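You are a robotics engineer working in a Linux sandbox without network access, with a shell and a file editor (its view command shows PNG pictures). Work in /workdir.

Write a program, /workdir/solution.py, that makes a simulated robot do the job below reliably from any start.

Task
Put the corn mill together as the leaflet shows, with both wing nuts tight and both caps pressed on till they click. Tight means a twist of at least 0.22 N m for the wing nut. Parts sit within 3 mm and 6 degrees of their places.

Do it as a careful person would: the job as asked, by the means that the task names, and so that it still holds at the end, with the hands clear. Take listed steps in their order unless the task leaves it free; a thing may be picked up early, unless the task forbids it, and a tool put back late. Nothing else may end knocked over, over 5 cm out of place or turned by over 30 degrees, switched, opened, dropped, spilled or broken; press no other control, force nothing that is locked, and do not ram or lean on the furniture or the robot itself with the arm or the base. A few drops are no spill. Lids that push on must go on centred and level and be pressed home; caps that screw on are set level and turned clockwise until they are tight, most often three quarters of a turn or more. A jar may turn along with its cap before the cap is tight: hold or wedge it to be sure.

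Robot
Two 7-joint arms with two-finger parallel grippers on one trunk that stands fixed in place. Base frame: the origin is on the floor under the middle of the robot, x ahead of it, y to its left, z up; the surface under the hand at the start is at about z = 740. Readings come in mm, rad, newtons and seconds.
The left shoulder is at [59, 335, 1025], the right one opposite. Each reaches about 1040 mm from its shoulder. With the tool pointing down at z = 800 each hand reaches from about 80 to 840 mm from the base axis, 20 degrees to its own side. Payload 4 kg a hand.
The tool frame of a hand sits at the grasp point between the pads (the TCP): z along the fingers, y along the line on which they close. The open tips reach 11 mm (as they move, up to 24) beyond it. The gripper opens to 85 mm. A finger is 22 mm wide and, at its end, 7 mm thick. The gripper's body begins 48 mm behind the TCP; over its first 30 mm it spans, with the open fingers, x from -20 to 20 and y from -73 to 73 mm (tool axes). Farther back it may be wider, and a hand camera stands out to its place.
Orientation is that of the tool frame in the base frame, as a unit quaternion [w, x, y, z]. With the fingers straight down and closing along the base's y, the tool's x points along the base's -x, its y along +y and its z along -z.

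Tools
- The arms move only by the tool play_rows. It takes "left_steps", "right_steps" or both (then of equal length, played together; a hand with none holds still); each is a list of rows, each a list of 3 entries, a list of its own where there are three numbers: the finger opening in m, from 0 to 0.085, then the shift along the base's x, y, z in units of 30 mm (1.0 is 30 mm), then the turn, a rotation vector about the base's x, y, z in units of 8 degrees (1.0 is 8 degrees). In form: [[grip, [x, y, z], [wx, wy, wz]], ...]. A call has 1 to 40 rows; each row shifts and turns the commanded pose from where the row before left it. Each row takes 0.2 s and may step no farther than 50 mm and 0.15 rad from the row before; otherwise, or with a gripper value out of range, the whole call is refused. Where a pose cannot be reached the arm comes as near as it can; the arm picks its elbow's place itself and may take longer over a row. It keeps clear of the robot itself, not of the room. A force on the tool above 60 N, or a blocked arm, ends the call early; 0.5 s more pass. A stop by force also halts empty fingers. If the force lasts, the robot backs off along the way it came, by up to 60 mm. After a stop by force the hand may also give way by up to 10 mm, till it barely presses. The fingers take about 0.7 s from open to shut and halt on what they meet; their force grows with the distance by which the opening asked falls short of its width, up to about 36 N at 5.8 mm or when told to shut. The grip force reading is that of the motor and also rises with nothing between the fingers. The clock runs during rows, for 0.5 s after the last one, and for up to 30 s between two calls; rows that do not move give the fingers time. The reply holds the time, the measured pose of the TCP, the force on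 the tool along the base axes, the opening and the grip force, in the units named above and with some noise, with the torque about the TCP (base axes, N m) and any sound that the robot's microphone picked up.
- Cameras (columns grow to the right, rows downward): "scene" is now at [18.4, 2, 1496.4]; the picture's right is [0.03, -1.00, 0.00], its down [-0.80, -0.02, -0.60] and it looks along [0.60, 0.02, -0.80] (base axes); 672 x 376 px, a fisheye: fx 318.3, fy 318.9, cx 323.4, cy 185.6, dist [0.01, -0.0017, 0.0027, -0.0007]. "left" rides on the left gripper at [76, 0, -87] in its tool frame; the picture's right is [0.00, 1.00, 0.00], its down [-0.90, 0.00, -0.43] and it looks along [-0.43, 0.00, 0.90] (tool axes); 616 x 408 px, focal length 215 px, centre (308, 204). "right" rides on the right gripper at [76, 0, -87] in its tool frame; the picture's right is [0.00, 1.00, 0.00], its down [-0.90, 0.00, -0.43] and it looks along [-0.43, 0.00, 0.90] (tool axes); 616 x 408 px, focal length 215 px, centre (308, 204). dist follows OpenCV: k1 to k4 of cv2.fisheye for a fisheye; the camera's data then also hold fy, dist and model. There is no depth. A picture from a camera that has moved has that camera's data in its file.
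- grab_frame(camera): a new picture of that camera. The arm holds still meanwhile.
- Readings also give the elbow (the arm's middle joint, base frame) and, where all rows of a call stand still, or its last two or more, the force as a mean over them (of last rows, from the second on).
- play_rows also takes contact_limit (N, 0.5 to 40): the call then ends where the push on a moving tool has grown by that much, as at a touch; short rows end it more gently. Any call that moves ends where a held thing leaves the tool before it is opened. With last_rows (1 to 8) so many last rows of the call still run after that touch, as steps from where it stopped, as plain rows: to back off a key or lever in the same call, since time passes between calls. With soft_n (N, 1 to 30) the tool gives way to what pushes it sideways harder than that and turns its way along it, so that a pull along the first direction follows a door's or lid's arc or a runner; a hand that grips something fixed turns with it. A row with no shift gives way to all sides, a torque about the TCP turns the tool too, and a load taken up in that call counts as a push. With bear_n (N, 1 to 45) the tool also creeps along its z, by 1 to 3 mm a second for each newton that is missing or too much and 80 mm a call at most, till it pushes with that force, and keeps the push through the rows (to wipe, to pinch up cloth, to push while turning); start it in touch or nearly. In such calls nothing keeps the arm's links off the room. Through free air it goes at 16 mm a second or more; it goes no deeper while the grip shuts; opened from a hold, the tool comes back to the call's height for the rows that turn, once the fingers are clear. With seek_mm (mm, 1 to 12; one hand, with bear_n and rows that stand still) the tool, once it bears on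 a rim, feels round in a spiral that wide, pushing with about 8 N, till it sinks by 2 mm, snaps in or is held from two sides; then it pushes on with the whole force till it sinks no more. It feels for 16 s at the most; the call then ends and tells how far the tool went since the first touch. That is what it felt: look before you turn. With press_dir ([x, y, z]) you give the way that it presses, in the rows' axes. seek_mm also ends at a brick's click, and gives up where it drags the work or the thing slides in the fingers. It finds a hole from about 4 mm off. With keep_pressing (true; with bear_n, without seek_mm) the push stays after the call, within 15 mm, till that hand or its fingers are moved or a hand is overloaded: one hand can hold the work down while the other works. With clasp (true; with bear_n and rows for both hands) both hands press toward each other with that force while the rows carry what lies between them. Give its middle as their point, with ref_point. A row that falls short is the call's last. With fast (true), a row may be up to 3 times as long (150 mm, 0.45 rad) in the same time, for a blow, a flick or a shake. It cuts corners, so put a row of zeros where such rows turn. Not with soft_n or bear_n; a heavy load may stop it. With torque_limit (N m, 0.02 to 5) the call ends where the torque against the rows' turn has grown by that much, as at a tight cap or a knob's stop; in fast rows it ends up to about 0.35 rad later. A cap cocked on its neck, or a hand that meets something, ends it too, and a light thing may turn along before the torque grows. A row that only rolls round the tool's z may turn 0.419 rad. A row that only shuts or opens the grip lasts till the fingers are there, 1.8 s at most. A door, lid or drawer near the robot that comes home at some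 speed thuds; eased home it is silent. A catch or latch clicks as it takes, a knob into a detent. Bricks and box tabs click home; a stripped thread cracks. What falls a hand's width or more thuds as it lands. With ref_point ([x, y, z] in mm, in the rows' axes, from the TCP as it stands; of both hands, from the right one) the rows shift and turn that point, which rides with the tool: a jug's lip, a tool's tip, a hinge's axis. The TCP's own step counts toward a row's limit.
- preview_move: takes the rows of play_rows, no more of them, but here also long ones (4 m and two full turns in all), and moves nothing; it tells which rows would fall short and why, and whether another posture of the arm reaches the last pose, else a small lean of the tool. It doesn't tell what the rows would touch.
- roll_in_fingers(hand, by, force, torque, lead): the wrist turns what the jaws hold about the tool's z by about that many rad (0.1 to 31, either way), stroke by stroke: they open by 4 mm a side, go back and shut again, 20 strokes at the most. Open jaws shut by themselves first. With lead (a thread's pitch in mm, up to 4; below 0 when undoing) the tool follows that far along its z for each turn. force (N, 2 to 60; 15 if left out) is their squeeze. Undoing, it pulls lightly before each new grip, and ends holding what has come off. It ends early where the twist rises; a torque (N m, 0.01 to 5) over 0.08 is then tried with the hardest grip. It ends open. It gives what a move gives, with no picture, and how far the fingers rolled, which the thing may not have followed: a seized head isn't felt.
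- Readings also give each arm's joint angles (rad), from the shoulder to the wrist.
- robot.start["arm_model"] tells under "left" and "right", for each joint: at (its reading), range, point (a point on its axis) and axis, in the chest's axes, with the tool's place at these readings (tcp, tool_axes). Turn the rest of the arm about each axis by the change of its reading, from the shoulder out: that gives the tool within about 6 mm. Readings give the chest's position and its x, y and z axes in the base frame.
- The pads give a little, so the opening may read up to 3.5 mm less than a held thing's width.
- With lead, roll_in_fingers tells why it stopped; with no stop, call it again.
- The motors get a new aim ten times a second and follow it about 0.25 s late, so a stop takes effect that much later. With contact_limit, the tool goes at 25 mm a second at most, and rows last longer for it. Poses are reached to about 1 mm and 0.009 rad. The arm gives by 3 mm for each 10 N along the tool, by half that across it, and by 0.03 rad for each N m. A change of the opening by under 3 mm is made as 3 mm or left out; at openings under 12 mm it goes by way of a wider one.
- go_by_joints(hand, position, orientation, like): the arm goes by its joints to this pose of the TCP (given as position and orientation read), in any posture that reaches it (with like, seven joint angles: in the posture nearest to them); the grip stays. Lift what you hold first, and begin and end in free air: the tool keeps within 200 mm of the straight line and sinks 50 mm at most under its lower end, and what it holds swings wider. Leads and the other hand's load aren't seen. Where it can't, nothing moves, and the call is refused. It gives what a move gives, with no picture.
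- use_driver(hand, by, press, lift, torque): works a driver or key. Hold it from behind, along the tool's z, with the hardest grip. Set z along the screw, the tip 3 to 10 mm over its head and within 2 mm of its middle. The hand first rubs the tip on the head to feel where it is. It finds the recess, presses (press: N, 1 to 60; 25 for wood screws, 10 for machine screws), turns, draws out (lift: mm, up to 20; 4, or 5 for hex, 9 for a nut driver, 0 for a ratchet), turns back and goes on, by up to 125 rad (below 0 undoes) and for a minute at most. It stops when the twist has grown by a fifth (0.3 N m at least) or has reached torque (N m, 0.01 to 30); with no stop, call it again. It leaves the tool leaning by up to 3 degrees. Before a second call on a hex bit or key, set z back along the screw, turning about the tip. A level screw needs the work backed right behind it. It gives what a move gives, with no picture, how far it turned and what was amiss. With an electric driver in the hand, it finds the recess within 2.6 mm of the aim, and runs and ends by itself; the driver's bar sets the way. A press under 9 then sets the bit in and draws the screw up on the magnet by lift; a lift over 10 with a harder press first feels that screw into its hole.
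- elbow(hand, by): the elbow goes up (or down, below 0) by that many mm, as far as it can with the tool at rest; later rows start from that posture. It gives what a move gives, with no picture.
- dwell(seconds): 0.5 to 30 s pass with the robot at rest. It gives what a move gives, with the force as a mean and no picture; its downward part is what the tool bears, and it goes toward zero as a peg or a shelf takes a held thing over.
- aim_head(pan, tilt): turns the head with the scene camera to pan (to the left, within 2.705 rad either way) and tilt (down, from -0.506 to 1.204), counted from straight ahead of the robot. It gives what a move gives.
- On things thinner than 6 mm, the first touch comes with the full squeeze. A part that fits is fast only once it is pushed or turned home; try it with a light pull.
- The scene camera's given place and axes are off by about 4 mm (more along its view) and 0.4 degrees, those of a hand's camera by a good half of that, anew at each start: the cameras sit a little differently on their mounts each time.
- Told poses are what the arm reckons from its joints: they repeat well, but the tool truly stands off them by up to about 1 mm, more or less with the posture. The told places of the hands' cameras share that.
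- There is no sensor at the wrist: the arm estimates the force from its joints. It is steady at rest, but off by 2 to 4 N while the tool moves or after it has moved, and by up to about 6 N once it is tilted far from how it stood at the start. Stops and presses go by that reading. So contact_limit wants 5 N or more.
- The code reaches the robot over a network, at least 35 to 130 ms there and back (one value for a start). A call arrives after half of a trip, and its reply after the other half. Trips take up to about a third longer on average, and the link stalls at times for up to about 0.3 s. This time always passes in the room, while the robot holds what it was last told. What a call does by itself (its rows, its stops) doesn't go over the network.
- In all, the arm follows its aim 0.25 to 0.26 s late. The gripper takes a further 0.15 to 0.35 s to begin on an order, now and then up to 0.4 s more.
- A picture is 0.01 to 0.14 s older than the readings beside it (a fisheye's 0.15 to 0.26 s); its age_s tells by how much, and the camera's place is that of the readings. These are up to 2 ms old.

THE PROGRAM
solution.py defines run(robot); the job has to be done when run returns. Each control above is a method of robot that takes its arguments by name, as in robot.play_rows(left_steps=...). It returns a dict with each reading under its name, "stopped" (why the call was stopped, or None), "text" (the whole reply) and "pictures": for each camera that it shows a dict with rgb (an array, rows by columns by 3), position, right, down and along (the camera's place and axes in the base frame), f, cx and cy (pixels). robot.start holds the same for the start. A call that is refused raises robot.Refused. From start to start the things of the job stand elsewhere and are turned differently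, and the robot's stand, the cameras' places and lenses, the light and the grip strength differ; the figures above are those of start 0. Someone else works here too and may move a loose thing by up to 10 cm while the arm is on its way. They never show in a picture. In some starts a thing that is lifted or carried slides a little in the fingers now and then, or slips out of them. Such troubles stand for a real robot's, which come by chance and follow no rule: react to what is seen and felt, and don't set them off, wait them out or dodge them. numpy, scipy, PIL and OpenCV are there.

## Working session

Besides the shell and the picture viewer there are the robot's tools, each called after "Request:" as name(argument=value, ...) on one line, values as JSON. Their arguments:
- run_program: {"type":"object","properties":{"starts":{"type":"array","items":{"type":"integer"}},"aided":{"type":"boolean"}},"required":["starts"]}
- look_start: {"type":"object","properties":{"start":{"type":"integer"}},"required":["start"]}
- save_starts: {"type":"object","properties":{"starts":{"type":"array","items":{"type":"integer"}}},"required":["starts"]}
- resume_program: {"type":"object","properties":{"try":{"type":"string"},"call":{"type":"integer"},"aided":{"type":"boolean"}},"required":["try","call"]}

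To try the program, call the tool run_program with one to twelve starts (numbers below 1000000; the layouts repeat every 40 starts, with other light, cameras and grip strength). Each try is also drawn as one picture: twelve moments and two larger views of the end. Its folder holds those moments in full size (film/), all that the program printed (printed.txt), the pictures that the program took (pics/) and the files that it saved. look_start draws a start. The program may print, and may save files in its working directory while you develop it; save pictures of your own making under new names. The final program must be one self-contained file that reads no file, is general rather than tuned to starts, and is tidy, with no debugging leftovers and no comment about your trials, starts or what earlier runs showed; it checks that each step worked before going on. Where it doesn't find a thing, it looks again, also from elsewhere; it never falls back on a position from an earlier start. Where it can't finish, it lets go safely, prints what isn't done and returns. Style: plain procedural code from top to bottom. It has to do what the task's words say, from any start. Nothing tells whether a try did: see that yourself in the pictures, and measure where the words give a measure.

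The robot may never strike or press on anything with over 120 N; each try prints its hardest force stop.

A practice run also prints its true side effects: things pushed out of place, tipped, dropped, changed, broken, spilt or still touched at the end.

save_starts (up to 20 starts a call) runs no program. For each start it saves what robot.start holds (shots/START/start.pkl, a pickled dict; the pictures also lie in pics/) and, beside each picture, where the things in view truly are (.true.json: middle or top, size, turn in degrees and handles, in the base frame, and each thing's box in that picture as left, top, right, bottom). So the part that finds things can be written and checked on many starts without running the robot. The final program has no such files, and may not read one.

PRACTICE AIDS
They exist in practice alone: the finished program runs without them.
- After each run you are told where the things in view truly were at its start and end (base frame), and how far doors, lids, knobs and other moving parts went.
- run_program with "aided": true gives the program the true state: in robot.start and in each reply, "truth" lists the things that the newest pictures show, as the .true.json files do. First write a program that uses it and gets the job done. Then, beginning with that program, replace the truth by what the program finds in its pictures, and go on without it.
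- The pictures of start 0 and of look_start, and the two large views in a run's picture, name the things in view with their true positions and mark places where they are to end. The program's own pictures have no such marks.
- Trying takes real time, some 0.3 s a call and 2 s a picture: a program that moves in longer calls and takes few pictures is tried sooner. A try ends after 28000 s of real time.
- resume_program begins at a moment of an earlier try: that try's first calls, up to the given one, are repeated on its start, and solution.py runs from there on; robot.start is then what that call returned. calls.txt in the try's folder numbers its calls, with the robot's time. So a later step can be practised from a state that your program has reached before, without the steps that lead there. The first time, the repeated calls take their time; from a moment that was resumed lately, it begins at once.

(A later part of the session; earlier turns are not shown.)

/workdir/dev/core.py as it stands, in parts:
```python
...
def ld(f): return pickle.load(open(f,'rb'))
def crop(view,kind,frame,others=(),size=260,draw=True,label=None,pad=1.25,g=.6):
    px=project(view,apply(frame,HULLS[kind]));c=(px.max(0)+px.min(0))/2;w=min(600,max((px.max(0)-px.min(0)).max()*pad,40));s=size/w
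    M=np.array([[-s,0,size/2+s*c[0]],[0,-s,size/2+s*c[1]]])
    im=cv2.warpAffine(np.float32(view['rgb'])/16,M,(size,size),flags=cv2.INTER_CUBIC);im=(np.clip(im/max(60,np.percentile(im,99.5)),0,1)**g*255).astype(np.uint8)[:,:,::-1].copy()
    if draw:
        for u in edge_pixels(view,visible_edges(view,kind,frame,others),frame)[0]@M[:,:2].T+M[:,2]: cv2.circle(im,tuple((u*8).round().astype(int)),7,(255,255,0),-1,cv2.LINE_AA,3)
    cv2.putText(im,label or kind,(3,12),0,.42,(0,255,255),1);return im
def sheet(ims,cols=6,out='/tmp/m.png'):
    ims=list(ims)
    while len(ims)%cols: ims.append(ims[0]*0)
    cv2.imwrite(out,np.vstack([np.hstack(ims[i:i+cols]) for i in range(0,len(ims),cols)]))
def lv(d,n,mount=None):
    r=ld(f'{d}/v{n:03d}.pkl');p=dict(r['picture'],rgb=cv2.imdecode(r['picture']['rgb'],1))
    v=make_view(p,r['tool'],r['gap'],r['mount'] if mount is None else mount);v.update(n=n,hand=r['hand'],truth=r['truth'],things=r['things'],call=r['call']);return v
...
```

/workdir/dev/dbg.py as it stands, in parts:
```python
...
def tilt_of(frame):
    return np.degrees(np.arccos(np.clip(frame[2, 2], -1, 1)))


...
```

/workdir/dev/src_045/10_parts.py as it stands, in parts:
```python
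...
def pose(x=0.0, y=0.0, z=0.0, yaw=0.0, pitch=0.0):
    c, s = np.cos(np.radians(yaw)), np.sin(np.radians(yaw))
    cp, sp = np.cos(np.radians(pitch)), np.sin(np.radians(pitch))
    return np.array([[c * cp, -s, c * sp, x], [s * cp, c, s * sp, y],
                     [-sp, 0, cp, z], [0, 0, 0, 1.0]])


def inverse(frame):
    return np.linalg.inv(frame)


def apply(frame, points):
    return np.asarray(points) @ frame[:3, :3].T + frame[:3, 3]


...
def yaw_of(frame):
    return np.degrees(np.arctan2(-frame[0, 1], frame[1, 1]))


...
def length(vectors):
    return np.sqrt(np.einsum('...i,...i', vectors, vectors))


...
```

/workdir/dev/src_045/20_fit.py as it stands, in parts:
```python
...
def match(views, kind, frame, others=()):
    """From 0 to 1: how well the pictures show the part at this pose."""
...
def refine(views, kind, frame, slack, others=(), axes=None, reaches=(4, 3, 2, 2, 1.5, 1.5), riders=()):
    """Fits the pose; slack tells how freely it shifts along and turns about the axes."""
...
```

View /tmp/m.png

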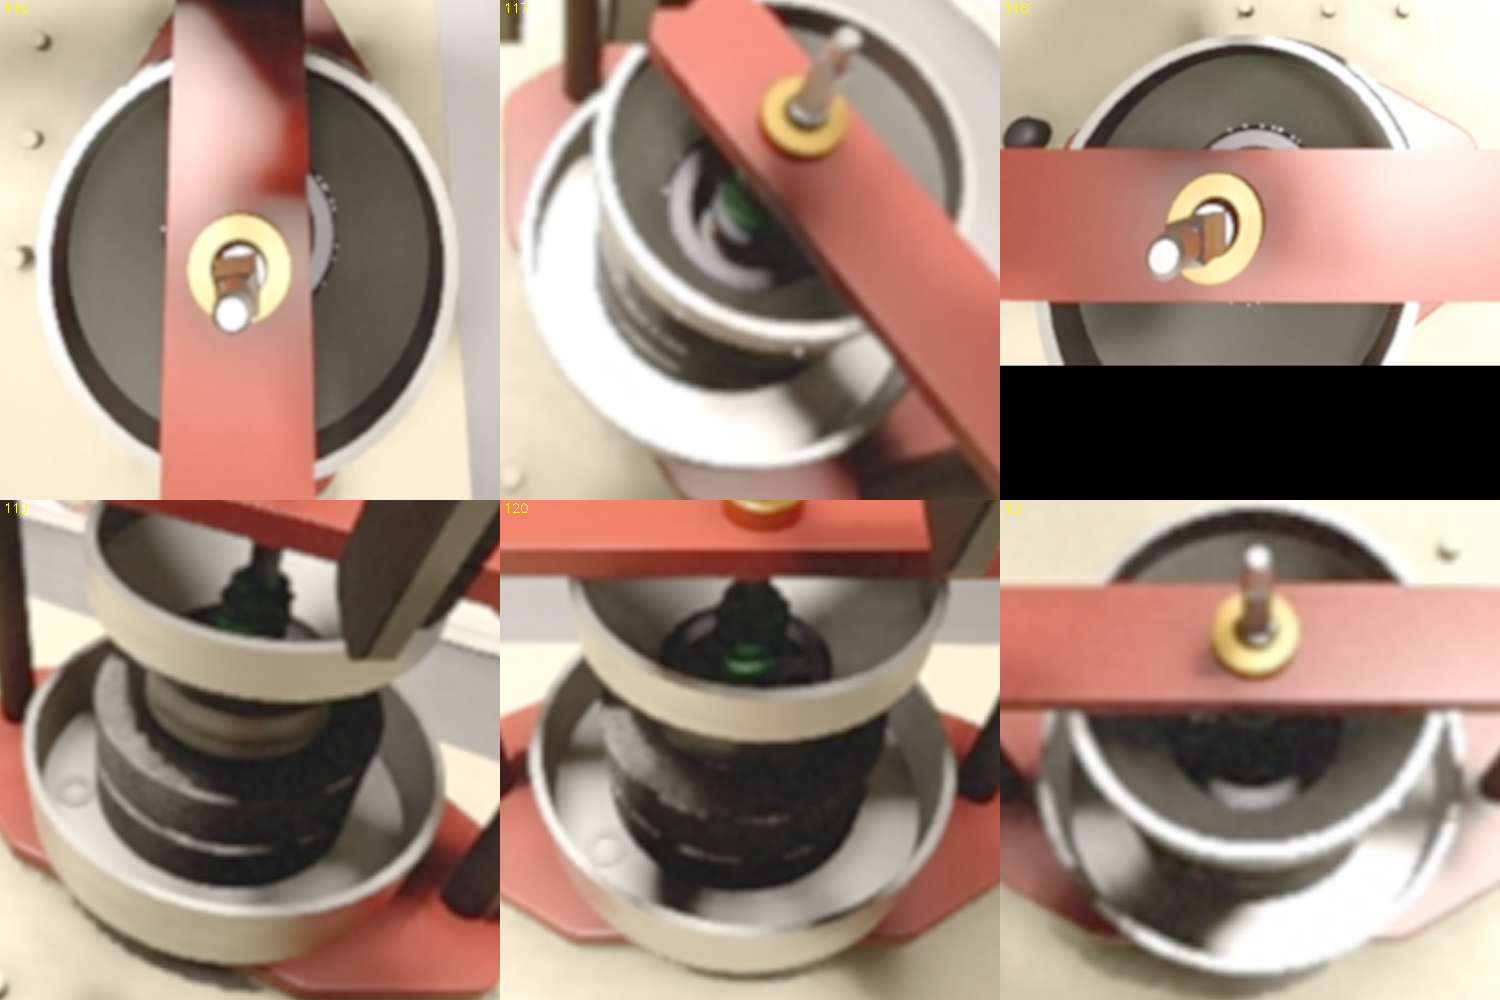

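```bash
cd /workdir/dev; cat > a_.py <<'E'
from core import *
d='/workdir/runs/045_start21'
ims=[]
for n in (101,102):
    v=lv(d,n); ims.append(crop(v,'washer',pose(410,-229.1,757),size=400,draw=False,label=str(n),pad=4))
for n in (103,104,105,106):
    v=lv(d,n); r=ld(f'{d}/v{n:03d}.pkl'); f=r['tool']@pose(3.77,1.04,20.25); ims.append(crop(v,'washer',f,size=400,draw=False,label=str(n),pad=4))
sheet(ims,3)
E
python3 a_.py; cat src/70_fit_on*; grep -n '#32[0-9]\|#33[0-3]' ../runs/045_start21/log.txt | cut -c1-200
```

```text
# ---------------------------------------------------------------- fitting a part

# on: the part that guides it; x: where along that part; mouth and seat: heights over the
# base's foot at which its foot meets the guide and ends; key: between turns that fit.
Step = collections.namedtuple('Step', 'kind on x mouth seat key')
STEPS = [
    Step('pan', 'base', 0, 24, 16, 0),
    Step('bed stone', 'base', 0, 32, 24, 0),
    Step('bush', 'bed stone', 0, 62, 50, 0),
    Step('spindle', 'bush', 0, 70, 48, 90),
    Step('runner stone', 'spindle', 0, 168, 48, 90),
    Step('worm', 'spindle', 0, 192, 88, 0),
    Step('hopper', 'runner stone', 0, 86, 72, 0),
    Step('tube', 'base', -POST_X, 165, 16, 0),
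    Step('tube', 'base', POST_X, 165, 16, 0),
    Step('bridge', 'spindle', 0, 192, 138, 180),
    Step('bush', 'spindle', 0, 192, 136, 0),
    Step('washer', 'base', -POST_X, 165, 148.5, 0),
    Step('washer', 'base', POST_X, 165, 148.5, 0),
    Step('wing nut', 'base', -POST_X, 165, 157.2, 0),
    Step('wing nut', 'base', POST_X, 165, 157.2, 0),
    Step('crank', 'spindle', 0, 192, 160, 90),
    Step('black cap', 'spindle', 0, 192, 182, 0),
    Step('grip', 'crank', PIN_X, 236, 182, 0),
    Step('blue cap', 'crank', PIN_X, 236, 226, 0),
]


def fitted_things(job, *kinds):
    return [thing for thing in job['things'] if thing['fitted'] and thing['kind'] in kinds]


def guide_of(job, step):
    return min(fitted_things(job, step.on), key=lambda thing: thing['pose'][2, 3])


def on_loose_spindle(job, step):
    """Till its upper bush is in, the spindle can lean."""
    return step.on == 'spindle' and len(fitted_things(job, 'bush')) < 2


def seat_pose(job, step, height):
    """The upright pose on the guide at a height over the base's foot.

    A part meets a leaning spindle at its tip, and then draws it upright.
    """
    guide, base = guide_of(job, step)['pose'] @ pose(step.x), job['base']['pose']
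    place = apply(guide, (base[2, 3] + height - guide[2, 3]) * UP)
    if on_loose_spindle(job, step):
        share = np.interp(step.mouth - height, (17, 22), (1, 0))
        place = share * apply(guide, HEIGHTS['spindle'] * UP) + (1 - share) * base[:3, 3]
    turn = wrap(yaw_of(guide) - yaw_of(base), 90) if step.on == 'spindle' and HOLDS[step.kind].swing else 0
    return pose(*place[:2], base[2, 3] + height, yaw_of(base) + turn)


def hover_height(job, step):
    """The height over the base's foot at which the part is clear of all that is under it."""
    mill = [apply(thing['pose'], HULLS[thing['kind']]) for thing in fitted_things(job, *LOOKS)]
    seat = seat_pose(job, step, step.mouth)
    cloud = apply(inverse(seat), np.vstack(mill))
    cloud = cloud[(cloud[:, 2] > 0) & (length(cloud[:, :2]) < RADII[step.kind] + 6)]
    under = [point[2] for point in cloud if depth_within(point, step.kind, np.eye(4)) > -6]
    return step.mouth + max(under, default=0) + 20


def carry_along(things, before, after):
    for thing in things:
        thing['pose'] = after @ inverse(before) @ thing['pose']


def measure_group(job, things, views, slack, followers=()):
    """Fits things that move as one, the first of them setting the axes, and moves followers along."""
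    (kind, frame), *riders = [(thing['kind'], thing['pose']) for thing in things]
    fitted = refine(views, kind, frame, slack, known_things(job, *things), frame, riders=riders)
    note('   measured', kind, views[-1]['n'], apply(fitted, [PIN_X * (kind == 'crank'), 0, HEIGHTS[kind]]) - apply(frame, [PIN_X * (kind == 'crank'), 0, HEIGHTS[kind]]), fitted if kind == 'base' else inverse(job['base']['pose']) @ fitted, round(match(views, kind, fitted, known_things(job, *things)), 2))  # DBG
    carry_along(followers or things, frame, fitted)


def measure_base(job, views):
    measure_group(job, fitted_things(job, 'base', 'bridge'), views, [1, 1, 0, 0, 0, 0.3], fitted_things(job, *LOOKS))


def find_lean(job):
    """Looks at the loose spindle with an empty hand, and measures how it leans in its lower bush."""
    spindle, pivot = things_of(job, 'spindle')[0], 10
    views = look_round(job, apply(spindle['pose'], 115 * UP), 230)
    measure_base(job, views)
    upright = pose(*job['base']['pose'][:2, 3], spindle['pose'][2, 3], yaw_of(spindle['pose']))
    line = np.arange(-0.25, 0.25, 0.004)
    slopes, scores = np.array(list(itertools.product(line, line, [0]))), 0
    for view in views:
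        edges = visible_edges(view, 'spindle', upright, known_things(job, spindle))
        scores += edge_scores(view, edges, upright, slopes[:, None] * (edges[:, 2:3] - pivot), 0.8)
    spindle['pose'] = turned(upright, np.degrees(np.cross(UP, slopes[scores.argmax()])), apply(upright, pivot * UP))
    note('   lean', [view['n'] for view in views], slopes[scores.argmax()][:2] * 133, match(views, 'spindle', spindle['pose'], known_things(job, spindle)), match(views, 'spindle', upright, known_things(job, spindle)))  # DBG


def crank_group(job):
    return fitted_things(job, 'crank', 'grip', 'blue cap')


def measure_crank(job, views):
    measure_group(job, crank_group(job), views, [0.5, 0.5, 0.3, 0.7, 0.5, 1.5])


def find_crank(job):
    """Looks at the crank with an empty hand, and measures how it is turned."""
    group = crank_group(job)
    views = look_round(job, apply(group[0]['pose'], [26, 0, 25]), 260)
    measure_base(job, views)
    frame = group[0]['pose']
    level = pose(*job['base']['pose'][:2, 3], frame[2, 3], yaw_of(frame))
    carry_along(group, frame, search(views, 'crank', level, 0, 1, range(-60, 61, 2), known_things(job, *group)))
    measure_crank(job, views)


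def measure_mill(job, step, views):
    """Measures the mill, then the part of it that guides the next one."""
    guide = guide_of(job, step)
    measure_base(job, views)
    if step.on == 'crank':
        measure_crank(job, views)
    elif step.on == 'spindle':
        if not on_loose_spindle(job, step):
            measure_group(job, [guide], views, [0.1, 0.1, 0, 0.3, 0.3, 3])
    elif step.on != 'base':
        measure_group(job, [guide], views, [0.7, 0.7, 0, 0, 0, 0])
    elif step.x:
        post = guide['pose'] @ pose(step.x)
        frame = refine(views, 'post', post, [0.5, 0.5, 0, 0, 0, 0], known_things(job, guide), reaches=(2, 1.5, 1.5))
        note('   post', (frame - post)[:2, 3], round(match(views, 'post', frame, known_things(job, guide)), 2))  # DBG
        carry_along(fitted_things(job, *LOOKS), post, frame)


def mill_has_moved(job, hand, views):
    """If the views do not show the base in its place, looks for it from higher up."""
    frame, others = job['base']['pose'], known_things(job, job['base'])
    if match(views, 'base', refine_resting(views, 'base', frame, others, 1), others) > 0.2:
        return False
    views = [view for yaws in ((180, 150, 210), (90, 60, 30)) for view in look_at(job, hand, frame[:3, 3], 520, yaws)]
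    if not views:
        return True
    found = search(views, 'base', frame, 120, 4, range(-40, 41, 2), blur=1.6)
    found = refine_resting(views, 'base', found, [])
    note('   mill moved?', found, (found - frame)[:2, 3], match(views, 'base', found), match(views, 'base', frame))  # DBG
    if match(views, 'base', found) > match(views, 'base', frame) + 0.1:
        carry_along(fitted_things(job, *LOOKS), frame, found)
    return True


def follow_load(job, hand, view, floor=TABLE):
    """Checks that the part is still in the fingers, and if it has slid (down to floor at most) or tipped."""
    thing, tool = job['loads'][hand], view['tool']
    if not is_holding(job, hand, thing['hold']):
        lose_load(job, hand)
    kind, frame, views, others = thing['kind'], tool @ thing['held'], [dict(view, load=[])], known_things(job)
    most = np.clip(lowest(kind, frame) - floor + 1.5, 1, 16)
    stayed, slid = (search(views, kind, frame, 0, 1, others=others, lifts=lifts, blur=0.5)
                    for lifts in (np.arange(-1, 1.1, 0.5), np.arange(6, -most, -0.5)))
    note('   load', view['n'], 'slide', (slid - frame)[2, 3], 'gain', round(match(views, kind, slid, others) - match(views, kind, stayed, others), 2), 'SLID' * int(match(views, kind, slid, others) > match(views, kind, stayed, others) + 0.17))  # DBG
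    if match(views, kind, slid, others) > match(views, kind, stayed, others) + 0.17:
        thing['slid'] = max(thing['slid'] + frame[2, 3] - slid[2, 3], 0.0)
        frame = slid
    if RADII[kind] > 45 or kind in SLENDER and thing['hold'].along:
        slack, pads = [2, 0.2, 1, 3, 3, 2 * bool(LOOKS[kind].period)], pose(*apply(tool, [0, 0, 18]), yaw_of(tool))
        tipped = refine(views, kind, frame, slack, others, pads, (8, 7, 6, 5, 4, 3, 3, 2, 2))
        if match(views, kind, tipped, others) > match(views, kind, frame, others) + 0.1:
            note('   TIPPED', turn_between(frame, tipped), (tipped - frame)[:3, 3], match(views, kind, tipped, others), match(views, kind, frame, others))  # DBG
            frame = tipped
    thing['pose'], thing['held'] = frame, inverse(tool) @ frame


def load_pose(job, hand):
    return tool_now(job, hand) @ job['loads'][hand]['held']


def load_height(job, hand):
    return load_pose(job, hand)[2, 3] - job['base']['pose'][2, 3]


def tool_for(job, hand, step, spin, height):
    """The tool's pose that has the held part on its guide at a height."""
    return seat_pose(job, step, height) @ pose(yaw=spin) @ inverse(job['loads'][hand]['held'])


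def easiest_spin(job, hand, step):
    """The held part's turn against its seat that suits the hand best."""
    thing, seat = job['loads'][hand], seat_pose(job, step, step.seat)
    cloud = surroundings(job, thing, seat[:3, 3], seat[2, 3] + max(thing['hold'].low, 1))
    lift, costs = hover_height(job, step) - step.seat, spins_of(step.kind, step.key or 5)
    for spin in costs:
        tool = tool_for(job, hand, step, spin, step.seat)
        costs[spin] += seat_cost(job, hand, thing['hold'], tool, seat, lift, cloud)
        costs[spin] += abs(wrap(yaw_of(tool) - yaw_of(tool_now(job, hand)))) / 900
    if min(costs.values()) == np.inf:
        thing['misses'].append(yaw_of(thing['taken from'] @ inverse(thing['held'])))
        raise Trouble(f'the {step.kind} sits badly in the fingers')
    return min(costs, key=costs.get)


def bring_over(job, hand, step):
    """Brings the part over its place and measures both; returns its turn against the seat's own."""
    for checked in (False, True):
        spin = easiest_spin(job, hand, step)
        tool, views = tool_for(job, hand, step, spin, hover_height(job, step)), []
        if step.on == 'crank':
            travel(job, hand, side_look(job, hand, tool, gap_now(job, hand), (75, -75)))
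            views.append(photograph(job, hand))
        if not travel(job, hand, tool):
            raise Trouble('the hand did not get over the mill')
        views.append(photograph(job, hand))
        follow_load(job, hand, views[-1])
        if checked or not mill_has_moved(job, hand, views):
            measure_mill(job, step, views)
            return spin


def end_height(step):
    """A washer is let go early, since the finger tips stand out under it."""
    return step.seat + 7 * (step.kind == 'washer')


def is_down(job, hand, step):
    """A part that sinks past its seat has gone down beside its guide."""
    off = length((load_pose(job, hand) - seat_pose(job, step, step.seat))[:2, 3])
    least = step.seat - job['loads'][hand]['slid'] - (3.5 if step.kind == 'blue cap' else 7)
    return least < load_height(job, hand) < end_height(step) + 3 and off < 4.5


def lower(job, hand, step, spin, keep_aside=0):
    """Lowers the part along its guide till it bears on something, coming back to the guide's axis."""
    end = end_height(step)
    least = end - (9 if step.on == 'crank' else 5) - job['loads'][hand]['slid']
    for _ in range(4):
        start = load_height(job, hand)
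        aside = (job['aims'][hand] - tool_for(job, hand, step, spin, start))[:3, 3] * [1, 1, 0]
        heights = np.r_[np.arange(start - 3, end + 4, -3), np.arange(min(start - 1, end + 4), least, -1), least]
        path = [shifted(tool_for(job, hand, step, spin, height), aside * share)
                for height, share in zip(heights, np.linspace(1, keep_aside, len(heights)))]
        stopped = play(job, hand, rows_along([job['aims'][hand], *path], job['grip'][hand]), contact_limit=9)
        note('   lower', step.seat, '->', round(load_height(job, hand), 1), (load_pose(job, hand) - seat_pose(job, step, load_height(job, hand)))[:2, 3])  # DBG
        if not stopped or is_down(job, hand, step) or load_height(job, hand) > start - 1.5:
            return


def peck(job, hand, step, spin):
    """Tries places round the aim, lifting between them, so that the crank is not dragged along."""
    for angle in range(0, 360, 90):
        if not is_down(job, hand, step):
            rise(job, hand, step.mouth + 4 - load_height(job, hand))
            move(job, hand, shifted(tool_for(job, hand, step, spin, step.mouth + 4), 1.3 * pose(yaw=angle)[:3, 0]))
            lower(job, hand, step, spin, keep_aside=1)
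    return is_down(job, hand, step)


def twist(job, hand, swing):
    """Turns the held part to and fro under a light push till its square drops in."""
    height, start = load_height(job, hand), yaw_of(job['aims'][hand])
    for end in np.repeat([swing, -swing, 0], 2):
        aim, middle = job['aims'][hand], load_pose(job, hand)[:3, 3]
        turn = wrap(start + end - yaw_of(aim))
        if abs(turn) > 2 and load_height(job, hand) > height - 4:
            turns = np.linspace(0, turn, min(int(abs(turn) / 2) + 2, 41))
            path = [turned(aim, part * UP, middle) for part in turns]
            bear(job, hand, 8, rows_along(path, job['grip'][hand]), torque_limit=0.3)
    return wrap(yaw_of(job['aims'][hand]) - start)


def work_down(job, hand, step, spin):
    """Takes the part down its guide, feeling its way where it catches; tells if it got to its seat."""
    move(job, hand, tool_for(job, hand, step, spin, hover_height(job, step) - 14))
    catches, swing = 0, HOLDS[step.kind].swing
    while catches < 2:
        height = load_height(job, hand)
        lower(job, hand, step, spin)
        follow_load(job, hand, photograph(job, hand), job['base']['pose'][2, 3] + step.seat)
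        if step.kind == 'blue cap':
            return peck(job, hand, step, spin)
        if not is_down(job, hand, step) and swing:
            spin += twist(job, hand, min(swing * (1 + 2 * catches), 50))
        if not is_down(job, hand, step):
            bear(job, hand, 10, seek_mm=4)
            note('   sought', round(load_height(job, hand), 1), (load_pose(job, hand) - seat_pose(job, step, load_height(job, hand)))[:2, 3])  # DBG
        if is_down(job, hand, step):
            return True
        catches += load_height(job, hand) > height - 3
    return False


def set_true(job, hand, step):
    """Brings a part that can still shift on its seat back to the mill's axis, and square with the base."""
    frame, base = load_pose(job, hand), job['base']['pose']
    turn = wrap(yaw_of(base) - yaw_of(frame), step.key) if step.key else 0
    shift = (base - frame)[:3, 3] * [1, 1, 0] * (step.kind != 'crank')
    note('   true', shift[:2], turn)  # DBG
    if abs(turn) > 1.5 or length(shift) > 1.5:
        rise(job, hand, 2)
        glide(job, hand, shifted(turned(job['aims'][hand], turn * UP, frame[:3, 3]), shift), 6, contact_limit=15)
        descend(job, hand, shifted(job['aims'][hand], -2 * UP))


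def slide_on(job, hand, step):
    """Threads the held part on its guide and takes it down to its seat; a firm guide is tried twice."""
    for _ in range(1 if on_loose_spindle(job, step) else 2):
        if work_down(job, hand, step, bring_over(job, hand, step)):
            if step.kind in ('runner stone', 'worm', 'hopper', 'crank'):
                set_true(job, hand, step)
            return
        rise(job, hand, hover_height(job, step) - load_height(job, hand), 6)
    raise Trouble(f'the {step.kind} does not go down')


def is_on_seat(job, hand, step, thing):
    """Measures the mill with its new part; if that does not show from above, looks from the sides."""
    over = job['aims'][hand]
    for offsets in ((), (80,), (-80,)):
        if offsets:
            travel(job, hand, side_look(job, hand, over, gap_now(job, hand), offsets))
        views, others = [photograph(job, hand)], known_things(job, thing)
        measure_mill(job, step, views)
        if step.kind != 'bridge':
            lean = 1.0 * (step.kind == 'spindle')
            measure_group(job, [thing], views, [0.7, 0.7, 0, lean, lean, 2 * bool(LOOKS[step.kind].period)])
        frame = search(views, step.kind, thing['pose'], 1, 1, others=others, lifts=range(-2, 3), blur=0.5)
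        note('   home', views[0]['n'], likeness(views, step.kind, frame, others))  # DBG
        if likeness(views, step.kind, frame, others) > 0.35:
            return True
    return False


def count_as_fitted(job, step, thing):
    """Gives a part the pose of its seat; a loose spindle stands as the part on it does."""
    guide = guide_of(job, step)
    frame = pose(*seat_pose(job, step, step.seat)[:3, 3], yaw_of(thing['pose']))
    if step.on == 'crank':
        frame[:3, :3] = guide['pose'][:3, :3]
    if on_loose_spindle(job, step):
        driver = frame if step.kind == 'runner stone' else guide['pose']
        guide['pose'] = pose(*frame[:2, 3], guide['pose'][2, 3], yaw_of(driver))
    thing['pose'], thing['fitted'] = frame, True


def has_fallen_home(thing):
    """If a part that slipped out of the fingers is seen to sit on its seat."""
    if thing['pose'] is None:
        return False
    kind, off = thing['kind'], (thing['pose'] - thing['seat'])[:3, 3]
    aside, high, lean = (2, 2, 2.5) if RADII[kind] > 45 else (3, 5, 12)
    return length(off[:2]) < aside and abs(off[2]) < high and thing['pose'][2, 2] > np.cos(np.radians(lean))


def leave_on_seat(job, hand, step):
    """Lets the part go and sees that it is home."""
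    thing = job['loads'][hand]
    count_as_fitted(job, step, thing)
    let_go(job, hand, 25)
    if not is_on_seat(job, hand, step, thing):
        lose_sight(thing)
        raise Trouble(f'the {step.kind} is not on its seat')
    rise(job, hand, max(hover_height(job, step) - step.seat - 25, 10), 25)
294:    #322 649 r cont=9 [ 409.7 -228.4 777.4] yaw 179.9 F [1.4 1.5 0. ] Tz 0.08 gap 34.3 | 
300:    #329 661.9 r cont=9 [582.2 118.8 932.2] yaw 74.5 F [0.8 0.5 0.9] Tz 0.1 gap 14.9 | stopped in row 11 (right hand): the force on the tool changed by as much as was asked; the commanded pose now
302:    #330 664.1 r cont=9 [582.2 119.1 931.4] yaw 74.5 F [1. 0.7 1. ] Tz 0.13 gap 14.9 | stopped in row 8 (right hand): the force on the tool changed by as much as was asked; the commanded pose now 
305:    #332 666.5 r bear=10 seek=4 [582.3 119.9 927.6] yaw 74.7 F [0.6 1.7 1.9] Tz 0.11 gap 8.9 | the right tool went since the first touch: [-0.1, 0.8, -3.7] / stopped in row 3 (right hand): the hel
```

View /tmp/m.png

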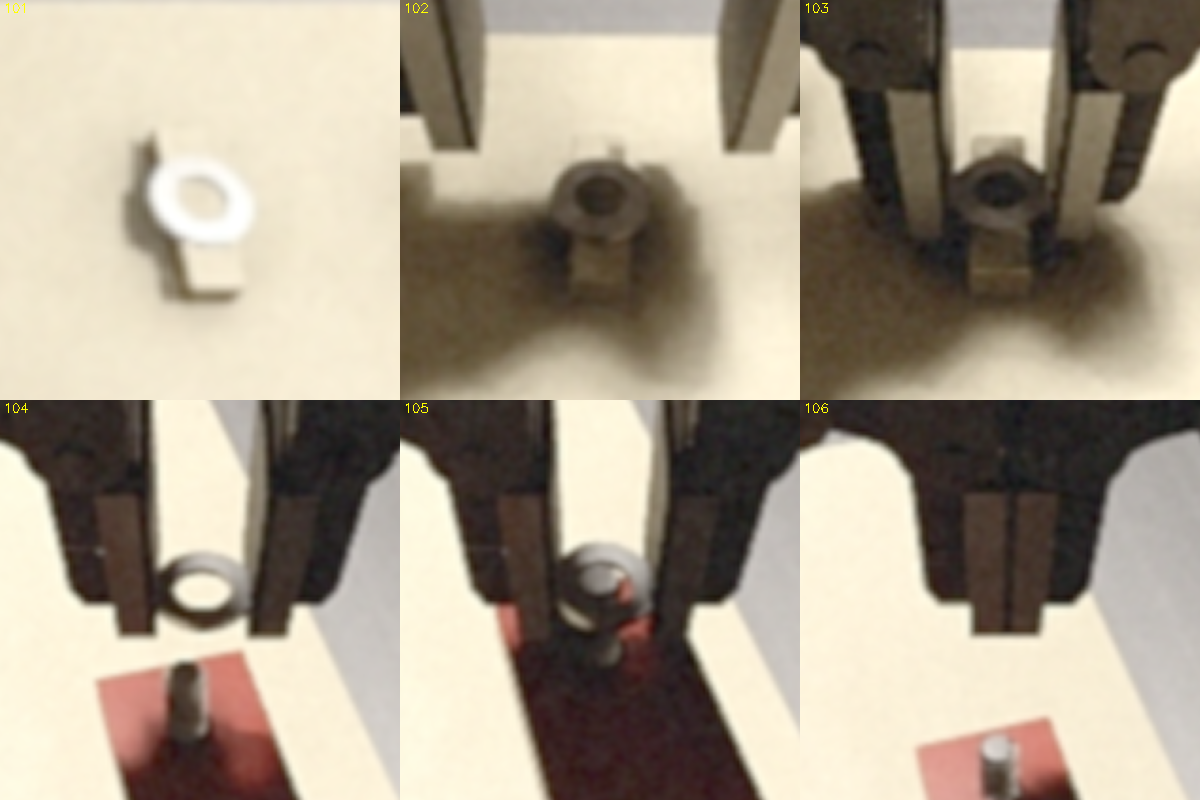

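```bash
cd /workdir/runs; ls -d 0[2-4]* | cut -c1-3 | uniq -c | tr '\n' ' '; echo; for r in 045_* 02[4-7]_*; do echo -n "$r: "; grep -h 'lower 148.5' $r/log.txt | awk '{printf "%s ", $4}'; echo -n ' | '; awk '/== step [78]h/{p=1} /== step 9/{p=0} p&&/lower|sought/{printf "%s ", ($1=="lower"?$4:"s"$2)}' $r/log.txt; echo; done
```

```text
      2 020      10 021       2 022       4 023      12 024       1 025       1 026      12 027      12 028       1 029       1 030       1 031       1 032       1 033       1 034      10 035       1 036       1 037       1 038       1 039       1 040       1 041       1 042       1 043       1 044      12 045 
045_start122: 152.1 153.1  | 15.7 14.8 
045_start130: 153.1 152.2  | 15.8 15.9 
045_start133: 152.3 153.6  | 16.2 25.2 25.2 s24.8 24.7 s24.9 24.9 s24.2 24.4 24.4 s24.4 24.3 s23.9 23.9 s23.8 15.9 
045_start134: 152.9 152.9  | 22.2 22.1 s22.2 22 s22.3 22.1 s22 22.1 22.1 s21.8 21.8 s21.6 21.6 s21.6 16 16.2 
045_start135: 153.4 152.3  | 15.9 15.7 
045_start136: 154.4 154.3  | 15.6 15.8 
045_start20: 160.2 153.2 153.7  | 16.2 16.1 
045_start21: 161.6 160.8  | 16 16 
045_start22: 153 152.9  | 16.2 20.6 20.6 s20.5 20.5 s20.1 20.2 s20 20.2 20.2 s19.7 19.8 s19.2 19.3 s19.4 15.9 
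045_start23: 153.6 153.3  | 15.9 16 
045_start24: 152.6 153.5  | 16 15.9 
045_start25: 153.1 153.2  | 16 15.9 
024_start0: 152.8 165.4 165.4  | 16.6 18.6 
024_start1: 152 152.2  | 16 15.8 
024_start10: 164.3 153.2 153.9  | 15.9 16.1 
024_start11: 153.5 153.1  | 16 15.9 
024_start16: 153.6 153.7  | 15.8 16 
024_start2:  | 
024_start3:  | 
024_start4: 153.1 153.7  | 16 15.8 
024_start6: 153.2 153.4  | 15.9 15.8 
024_start7: 152.8 152.7  | 16 16.1 
024_start8:  | 16.2 15.9 
024_start9: 153 152.4  | 15.8 16 
025_start0:  | 
026_start11:  | 
027_start10:  | 
027_start12:  | 
027_start13:  | 
027_start14:  | 
027_start15:  | 
027_start16:  | 
027_start17:  | 
027_start18:  | 
027_start2:  | 
027_start3:  | 
027_start7:  | 
027_start8:  | 16.1 grep: 025_start0/log.txt: No such file or directory
awk: fatal: cannot open file `025_start0/log.txt' for reading: No such file or directory
```

```bash
cd /workdir/dev; W=150 ./st 045_start22 8 70 | grep -v 'inf None'; W=150 ./st 045_start134 7 22 | grep -v 'inf None'
```

```text
== step 8 tube call 226 t 453
   plan tube 4.279 (right 18 164.9 0 0 38) <567.0 -75.1 766.0>
   sight tube [73] 1.22 [0.86] <583.1 -273.5 750.0> [ 0.11 -0.26 0. ]
      askew tube 1.12 1.137 0.2046 <582.4 -273.1 750.1 yaw 0.0 tilt 0.4>
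   sight tube [73, 74] 1.12 [0.86 0.71] <583.0 -273.5 750.0> [-0.13 -0.04 0. ]
   gripped tube 75 17.2 moved [-0.26 0.14 0. ] held [ -1.02 0.25 120.5 ] 0.58
== step 8h tube call 236 t 470.5
   load 76 slide -5.5 gain 0.16 
   measured base 76 [-0.4 -0.36 0. ] <566.6 22.6 750.0 yaw -89.9> 0.66
   post [0.14 0.12] 0.51
    #241 487.2 r cont=9 [567.7 -75.3 891.1] yaw 164.9 F [-1.1 3. 1. ] Tz 0.28 gap 17.2 | STOP18: force
   lower 16 -> 20.6 [-0.04 -0.25]
    #242 489.1 r cont=9 [567.7 -75.3 891.1] yaw 164.9 F [-0.9 2.9 1.2] Tz 0.26 gap 17.2 | STOP6: force
   lower 16 -> 20.6 [-0.01 -0.01]
   load 77 slide 1 gain 0 
    #244 495.3 r bear=10 seek=4 [566.3 -76. 891. ] yaw 165.1 F [-0.3 2.6 0.5] Tz 0.2 gap 17.2 | went: [-1.5, -0.7, 0.0] / STOP3: it sank and bears aga
   sought 20.5 [0.39 0.02]
    #245 497.5 r cont=9 [566.8 -75.7 891. ] yaw 165.1 F [-0.1 1.8 0.3] Tz 0.06 gap 17.2 | STOP8: force
   lower 16 -> 20.5 [-0.4 -0.24]
   load 78 slide 0.5 gain 0 
    #247 514.8 r bear=10 seek=4 [567. -75.4 890.6] yaw 164.1 F [-0.1 2.8 4.9] Tz 0.05 gap 17.2 | went: [0.6, 0.5, -0.4]
   sought 20.1 [-1.29 -0.75]
    #248 516.9 r cont=9 [567. -76. 890.7] yaw 165.2 F [0.8 2.2 0.1] Tz -0.05 gap 17.2 | STOP7: force
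   lower 16 -> 20.2 [-0.81 -1.43]
   load 79 slide -5 gain 0.05 
    #250 524.8 r bear=10 seek=4 [567.8 -75. 890.5] yaw 164.9 F [-0.6 0.5 0. ] Tz 0.1 gap 17.2 | went: [0.7, 0.8, -0.1] / STOP3: it sank and bears agai
   sought 20 [-1.06 -1.02]
   load 80 slide -5 gain 0.14 
   measured base 80 [-0.04 -0.1 0. ] <566.7 22.6 750.0 yaw -89.9> 0.66
   post [0.18 0.22] 0.54
    #256 545.9 r cont=9 [567.7 -75.2 890.7] yaw 164.9 F [-1.9 2.7 0.4] Tz 0.22 gap 17.2 | STOP18: force
   lower 16 -> 20.2 [0.1 0.42]
    #257 547.8 r cont=9 [567.5 -75. 890.7] yaw 164.9 F [-1.6 2.2 1.3] Tz 0.2 gap 17.2 | STOP6: force
   lower 16 -> 20.2 [-0.5 -0.54]
   load 81 slide 1 gain 0 
    #259 565.1 r bear=10 seek=4 [566.4 -75.8 890.2] yaw 164.5 F [-0.3 1.9 8.4] Tz 0.04 gap 17.2 | went: [-1.0, -0.7, -0.3]
   sought 19.7 [ 0.2 -0.61]
    #260 567.2 r cont=9 [567.6 -75.4 890.3] yaw 165.3 F [-1.4 1.5 -0.1] Tz 0.17 gap 17.2 | STOP8: force
   lower 16 -> 19.8 [ 0.08 -1.01]
   load 82 slide 1.5 gain 0.01 
    #262 584.5 r bear=10 seek=4 [566.6 -75.3 889.7] yaw 165.1 F [0.2 2. 8.9] Tz 0.1 gap 17.2 | went: [-1.0, -0.2, -0.4]
   sought 19.2 [ 0.58 -0.62]
    #263 586.7 r cont=9 [567.5 -75.2 889.8] yaw 165.1 F [-1.3 1.9 0.9] Tz 0.03 gap 17.2 | STOP8: force
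   lower 16 -> 19.3 [0.11 0.15]
   load 83 slide 1.5 gain 0 
    #265 592.8 r bear=10 seek=4 [566.1 -75.8 889.9] yaw 164.7 F [0.1 2.2 1.5] Tz 0.06 gap 17.2 | went: [-1.3, -0.9, 0.0] / STOP3: it sank and bears ag
   sought 19.4 [0.3 0.55]
TROUBLE the tube does not go down 84
   load 85 slide -3.5 gain 0.02 
    #271 622.2 r bear=8 seek=4 [ 584.2 -273.4 872.8] yaw 164.8 F [0. 1.4 8.8] Tz 0.11 gap 17.2 | went: [0.5, 0.3, -0.9]
== step 8 tube call 273 t 625.4
   plan tube 3.879 (right 18 254.9 0 0 38) <567.1 -75.2 766.0 yaw 0.1>
   sight tube [86] 1.2 [0.84] <583.3 -273.0 750.0 yaw -0.0 tilt 0.1> [0.56 0.36 0. ]
      askew tube 1.104 1.143 1.092 <583.7 -274.0 749.0 yaw 0.0 tilt 0.3>
   sight tube [86, 87] 1.1 [0.83 0.72] <583.6 -273.1 750.0 yaw -0.0 tilt 0.1> [ 0.35 -0.12 0. ]
   gripped tube 88 17.2 moved [-0.12 -0.17 0. ] held [ 0.1 0.65 120.7 ] 0.6
== step 8h tube call 282 t 640.1
   load 89 slide -0.5 gain 0 
   measured base 89 [-0.28 -0.09 0. ] <566.6 22.7 750.0 yaw -90.0> 0.67
   post [ 0.01 -0.14] 0.67
   lower 16 -> 15.9 [0.26 0.37]
   load 90 slide -1 gain 0 
   measured base 91 [0.12 0.78 0. ] <566.8 23.4 750.0 yaw -89.9> 0.74
   post [0.05 0.06] 0.68
   measured tube 91 [-0.19 -0.58 0. ] <98.6 -0.2 16.0 yaw 90.1> 0.73
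   home 91 1.041
== step 7 tube call 188 t 387.9
   plan tube 6.046 (left 18 128.7 -30 0 38) <677.9 151.3 766.0 yaw -6.5>
   plan tube 6.971 (right 18 263.7 -30 0 38) <677.9 151.3 766.0 yaw -66.5>
   sight tube [63] 1.26 [0.88] <691.8 -180.6 750.0> [-0.06 -0.3 0. ]
      askew tube 1.081 1.088 0.4542 <692.2 -180.4 749.6 yaw -0.0 tilt 0.2>
   sight tube [63, 64] 1.08 [0.88 0.5 ] <691.8 -180.5 750.0> [-0.02 0.1 0. ]
   gripped tube 65 17.2 moved [-0.73 -0.72 0. ] held [-56.71 0.46 108.26] 0.35
== step 7h tube call 197 t 404.8
   load 66 slide 6 gain 0.17 SLID
   measured base 66 [ 0.3 -0.2 0. ] <667.2 53.7 750.0 yaw -96.6> 0.59
   post [0. 0.] 0
    #203 424.3 l cont=9 [675.8 154.5 888.3] yaw 127.0 F [ 2.2 -2.5 1.8] Tz 0.07 gap 17.2 | STOP18: force
   lower 16 -> 22.2 [ 0.31 -1.15]
    #204 426.3 l cont=9 [675.8 154.6 888.2] yaw 126.6 F [ 1.5 -2.1 0.6] Tz 0.01 gap 17.2 | STOP7: force
   lower 16 -> 22.1 [ 0.11 -1.03]
   load 67 slide 4 gain 0.06 
    #206 443.7 l bear=10 seek=4 [676.2 155.5 888.2] yaw 127.6 F [-2.1 -5.2 10.6] Tz -0.08 gap 17.2 | went: [0.5, 0.9, -0.2]
   sought 22.2 [ 1.67 -1.15]
    #207 445.5 l cont=9 [676.1 155.6 888.1] yaw 126.7 F [ 0.1 -1.8 2.6] Tz -0.04 gap 17.2 | STOP6: force
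   lower 16 -> 22 [ 1.14 -0.71]
   load 68 slide 4.5 gain 0.03 
    #209 452.8 l bear=10 seek=4 [675.1 155. 888.3] yaw 127.1 F [ 1.4 -0.3 2.4] Tz -0.28 gap 17.2 | went: [-1.5, -0.3, 0.0] / STOP3: it sank and bears 
```

```bash
cd /workdir/dev; grep -n "washer\|'post'" src/10_parts* src/20_fit* src/60_pick* src/40_arm* | cut -c1-200; sed -n '/^def refine(/,/^def [a-z_]*(.*/p' src/20_fit*; sed -n '/^def search(/,/^def [a-z_]*(.*/p' src/20_fit*; sed -n '/^def photograph(/,/^def [a-z_]*(.*/p' src/*;  sed -n '/^def visible_edges(/,/^def [a-z_]*(.*/p' src/*
```

```text
src/10_parts.py:142:    'washer': [rod(8, 0, 1.6), hole(rod(4.3, -1, 3))],
src/10_parts.py:151:    'post': [rod(3.9, 110, 164.5)],
src/60_pick.py:26:    'washer': Hold(16, -5, yaws=(0, 180), leans=LEANS[:5], give=3),
src/60_pick.py:48:    """If it is a washer that lies on a rail, where the finger tips can reach under it."""
src/60_pick.py:49:    return kind == 'washer' and abs(lowest(kind, frame) - MAT - LOOKS[kind].raised) < 3.5
src/60_pick.py:63:    if kind == 'washer' and not is_raised(kind, frame):
src/60_pick.py:290:    """Shuts the pads' low corners on a flat washer, anew if they ride up over it."""
src/60_pick.py:366:    """Four places on the mat with room for a part, far from other things and near the mill; rails for a washer."""
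src/60_pick.py:367:    if kind == 'washer':
src/60_pick.py:390:    if is_lying(frame) and kind != 'washer':
src/60_pick.py:449:    """The pose that has the shut finger tips behind a part, or on top of a washer, to push it one way."""
src/60_pick.py:452:    if kind == 'washer':
src/60_pick.py:467:    with_part = cloud if kind == 'washer' else np.vstack([cloud, apply(frame, HULLS[kind])])
src/60_pick.py:491:        if thing['kind'] == 'washer':
def refine(views, kind, frame, slack, others=(), axes=None, reaches=(4, 3, 2, 2, 1.5, 1.5), riders=()):
    """Fits the pose; slack tells how freely it shifts along and turns about the axes."""
    axes = pose(*frame[:3, 3]) if axes is None else axes
    basis = np.kron(np.eye(2), axes[:3, :3]) * slack
    group = [(name, inverse(frame) @ place) for name, place in [(kind, frame), *riders]]
    moved = np.zeros(6)
    for step, reach in enumerate(reaches):
        if step % 3 == 0:
            edges = [group_edges(view, group, frame, others) for view in views]
        equations = [edge_equations(view, shown, frame, axes[:3, 3], reach)
                     for view, shown in zip(views, edges)]
        a = np.vstack([rows for rows, _ in equations]) @ basis
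        b = np.concatenate([values for _, values in equations])
        change = np.linalg.solve(a.T @ a + np.eye(6), a.T @ b - moved)
        moved += change
        change = basis @ change
        frame = shifted(turned(frame, change[3:], axes[:3, 3]), change[:3])
    return frame


def search(views, kind, frame, span, step, turns=(0,), others=(), lifts=(0,), blur=1.2):
def search(views, kind, frame, span, step, turns=(0,), others=(), lifts=(0,), blur=1.2):
    """The best pose on a level grid of shifts round frame, with turns about the vertical and lifts."""
    line = np.arange(-span, span + 0.01, step)
    shifts = np.array(list(itertools.product(line, line, lifts)))
    best = (-np.inf, frame)
    for turn in turns:
        trial = turned(frame, turn * UP, middle_of(kind, frame))
        edges = [visible_edges(view, kind, trial, others) for view in views]
        edges = [shown[::len(shown) // 150 + 1] for shown in edges]
        scores = sum(edge_scores(view, shown, trial, shifts, blur) for view, shown in zip(views, edges))
        scores = scores / max(sum(map(len, edges)), 12)
        if scores.max() > best[0]:
            best = (scores.max(), shifted(trial, shifts[scores.argmax()]))
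    return best[1]


def fit_mount(views, kind, frame):
def photograph(job, hand):
    picture = ask(job, 'grab_frame', camera=hand)['pictures'][hand]
    view = make_view(picture, tool_now(job, hand), gap_now(job, hand), job['mounts'][hand])
    load = job['loads'][hand]
    if load:
        view['load'] = [(load['kind'], view['tool'] @ load['held'])]
    keep(job, hand, picture, view)  # DBG
    return view


def eye_pose(target, distance, yaw, lean, slant):
def visible_edges(view, kind, frame, others=()):
    """Points and directions, in the part's frame, of the edges that the view shows."""
    eye = apply(inverse(frame), view['camera'][:3, 3])
    edges = np.vstack([EDGES[kind], upright_edges(kind, eye)])
    return edges[in_sight(view, apply(frame, edges[:, :3]), [(kind, frame), *others])]


def edge_pixels(view, edges, frame):
```

```bash
cd /workdir/dev; cat dbg.py | head -60; cat > a_.py <<'E'
from core import *
import re
ims=[]
for d in sorted(glob.glob('/workdir/runs/045_*')+glob.glob('/workdir/runs/024_*')):
    L_=open(d+'/log.txt').read().splitlines()
    for i,l in enumerate(L_):
        if re.match(r'== step 1[12]h',l):
            g=[x for x in L_[:i] if 'gripped washer' in x]
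            if not g: continue
            nx=L_[i+1:i+12]
            ld_=[x for x in nx if x.strip().startswith('load')]
            lo=[x.split()[3] for x in nx if x.strip().startswith('lower')]
            po=[x.strip() for x in nx if x.strip().startswith('post')]
            if not ld_ or not lo: continue
            n=int(ld_[0].split()[1]); v=lv(d,n)
            th=v['things']
            ws=[t for t in th if t[0]=='washer' and t[1] is not None]
            w=min(ws,key=lambda t:length(t[1][:3,3]-v['tool'][:3,3]))[1] if ws else None
            held=np.array([float(x) for x in re.findall(r'held \[(.*?)\]',g[-1])[0].split()])
            f=pose(*apply(v['tool'],held),yaw_of(v['tool']))
            r=refine([v],'washer',f,[1,1,0,0,0,0],(),f,(2,2,1.5,1.5))
            r2=refine([v],'washer',f,[1,1,0.3,0,10,0],(),f,(2,2,1.5,1.5))
            print(d[-12:],l[8:11],n,held,'gap',g[-1].split()[3],round(ld(f'{d}/v{n:03d}.pkl')['gap'],1),'refit',(inverse(f)@r)[:2,3],round(match([v],'washer',r),2),'tilt',round(tilt_of(r2),1),po[0],lo)
E
python3 a_.py
```

```text
np.set_printoptions(precision=2, suppress=True, linewidth=200, legacy='1.25')
DBG = {'n': 0, 'calls': 0, 'last': {}, 't': 0}
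KNOWN = ('t:', 'left_', 'right_', 'chest', 'head pan', 'left joints', 'right joints', 'stops so far', 'hardest press')


import copyreg
copyreg.pickle(Hold, lambda hold: (tuple, (list(hold),)))


def tilt_of(frame):
    return np.degrees(np.arccos(np.clip(frame[2, 2], -1, 1)))


def note(*a):
    def f(x):
        if isinstance(x, np.ndarray) and x.shape == (4, 4):
            return '<%.1f %.1f %.1f yaw %.1f tilt %.1f>' % (*x[:3, 3], heading_of(x), tilt_of(x))
        if isinstance(x, (float, np.floating)):
            return '%.4g' % x
        if isinstance(x, tuple):
            return '(' + ' '.join(map(f, x)) + ')'
        return ' '.join(str(x).split()) if isinstance(x, np.ndarray) else str(x)
    with open('log.txt', 'a') as o:
        o.write(' '.join(map(f, a)) + '\n')


def spy(robot):
    class Spy:
        start = robot.start
        Refused = robot.Refused
        def __getattr__(self, name):
            def call(**k):
                DBG['made'] = DBG.get('made', 0) + 1
                assert DBG['made'] < MOST, 'call budget'
                r = getattr(robot, name)(**k)
                DBG['calls'] += 1
                DBG['last'] = r
                DBG['t'] = r.get('t', DBG['t'])
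                return r
            return call
    return Spy()


def trace(job, control, arguments):
    r = job['reply']
    hand = arguments.get('hand') or ('left' if 'left_steps' in arguments or arguments.get('camera') == 'left' else 'right')
    options = {k: v for k, v in arguments.items() if not k.endswith('_steps') and k not in ('hand', 'camera', 'by')}
    with open('arm.txt', 'a') as o:
        o.write('%d %s %s %s %s\n' % (DBG['calls'], control, hand, ' '.join(map(str, r[hand + '_joint angles'])), ' '.join('%.0f' % v for v in (r[hand + '_elbow'] if job['mat'] is None else apply(inverse(job['mat']), r[hand + '_elbow'])))))
    extra = [l for l in r['text'].split('\n') if l and not l.startswith(KNOWN) and (control != 'grab_frame' or 'heard' in l)]
    if options or extra or r['stopped']:
        note('    #%d' % DBG['calls'], r['t'], hand[0], ' '.join('%s=%s' % (k[:4], v) for k, v in options.items() if k not in ('press_dir', 'ref_point')), np.array(r[hand + '_position']), 'yaw %.1f' % yaw_of(tool_now(job, hand)), 'F', np.array(r[hand + '_force']), 'Tz', r[hand + '_torque'][2], 'gap', r[hand + '_finger_gap'], '|', ' / '.join(extra)[:300])


def keep(job, hand, picture, view):
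    DBG['n'] += 1
    view['n'] = DBG['n']
    p = dict(picture, rgb=cv2.imencode('.png', picture['rgb'])[1])Traceback (most recent call last):
  File "/workdir/dev/a_.py", line 17, in <module>
    ws=[t for t in th if t[0]=='washer' and t[1] is not None]
                         ~^^^
KeyError: 0
```

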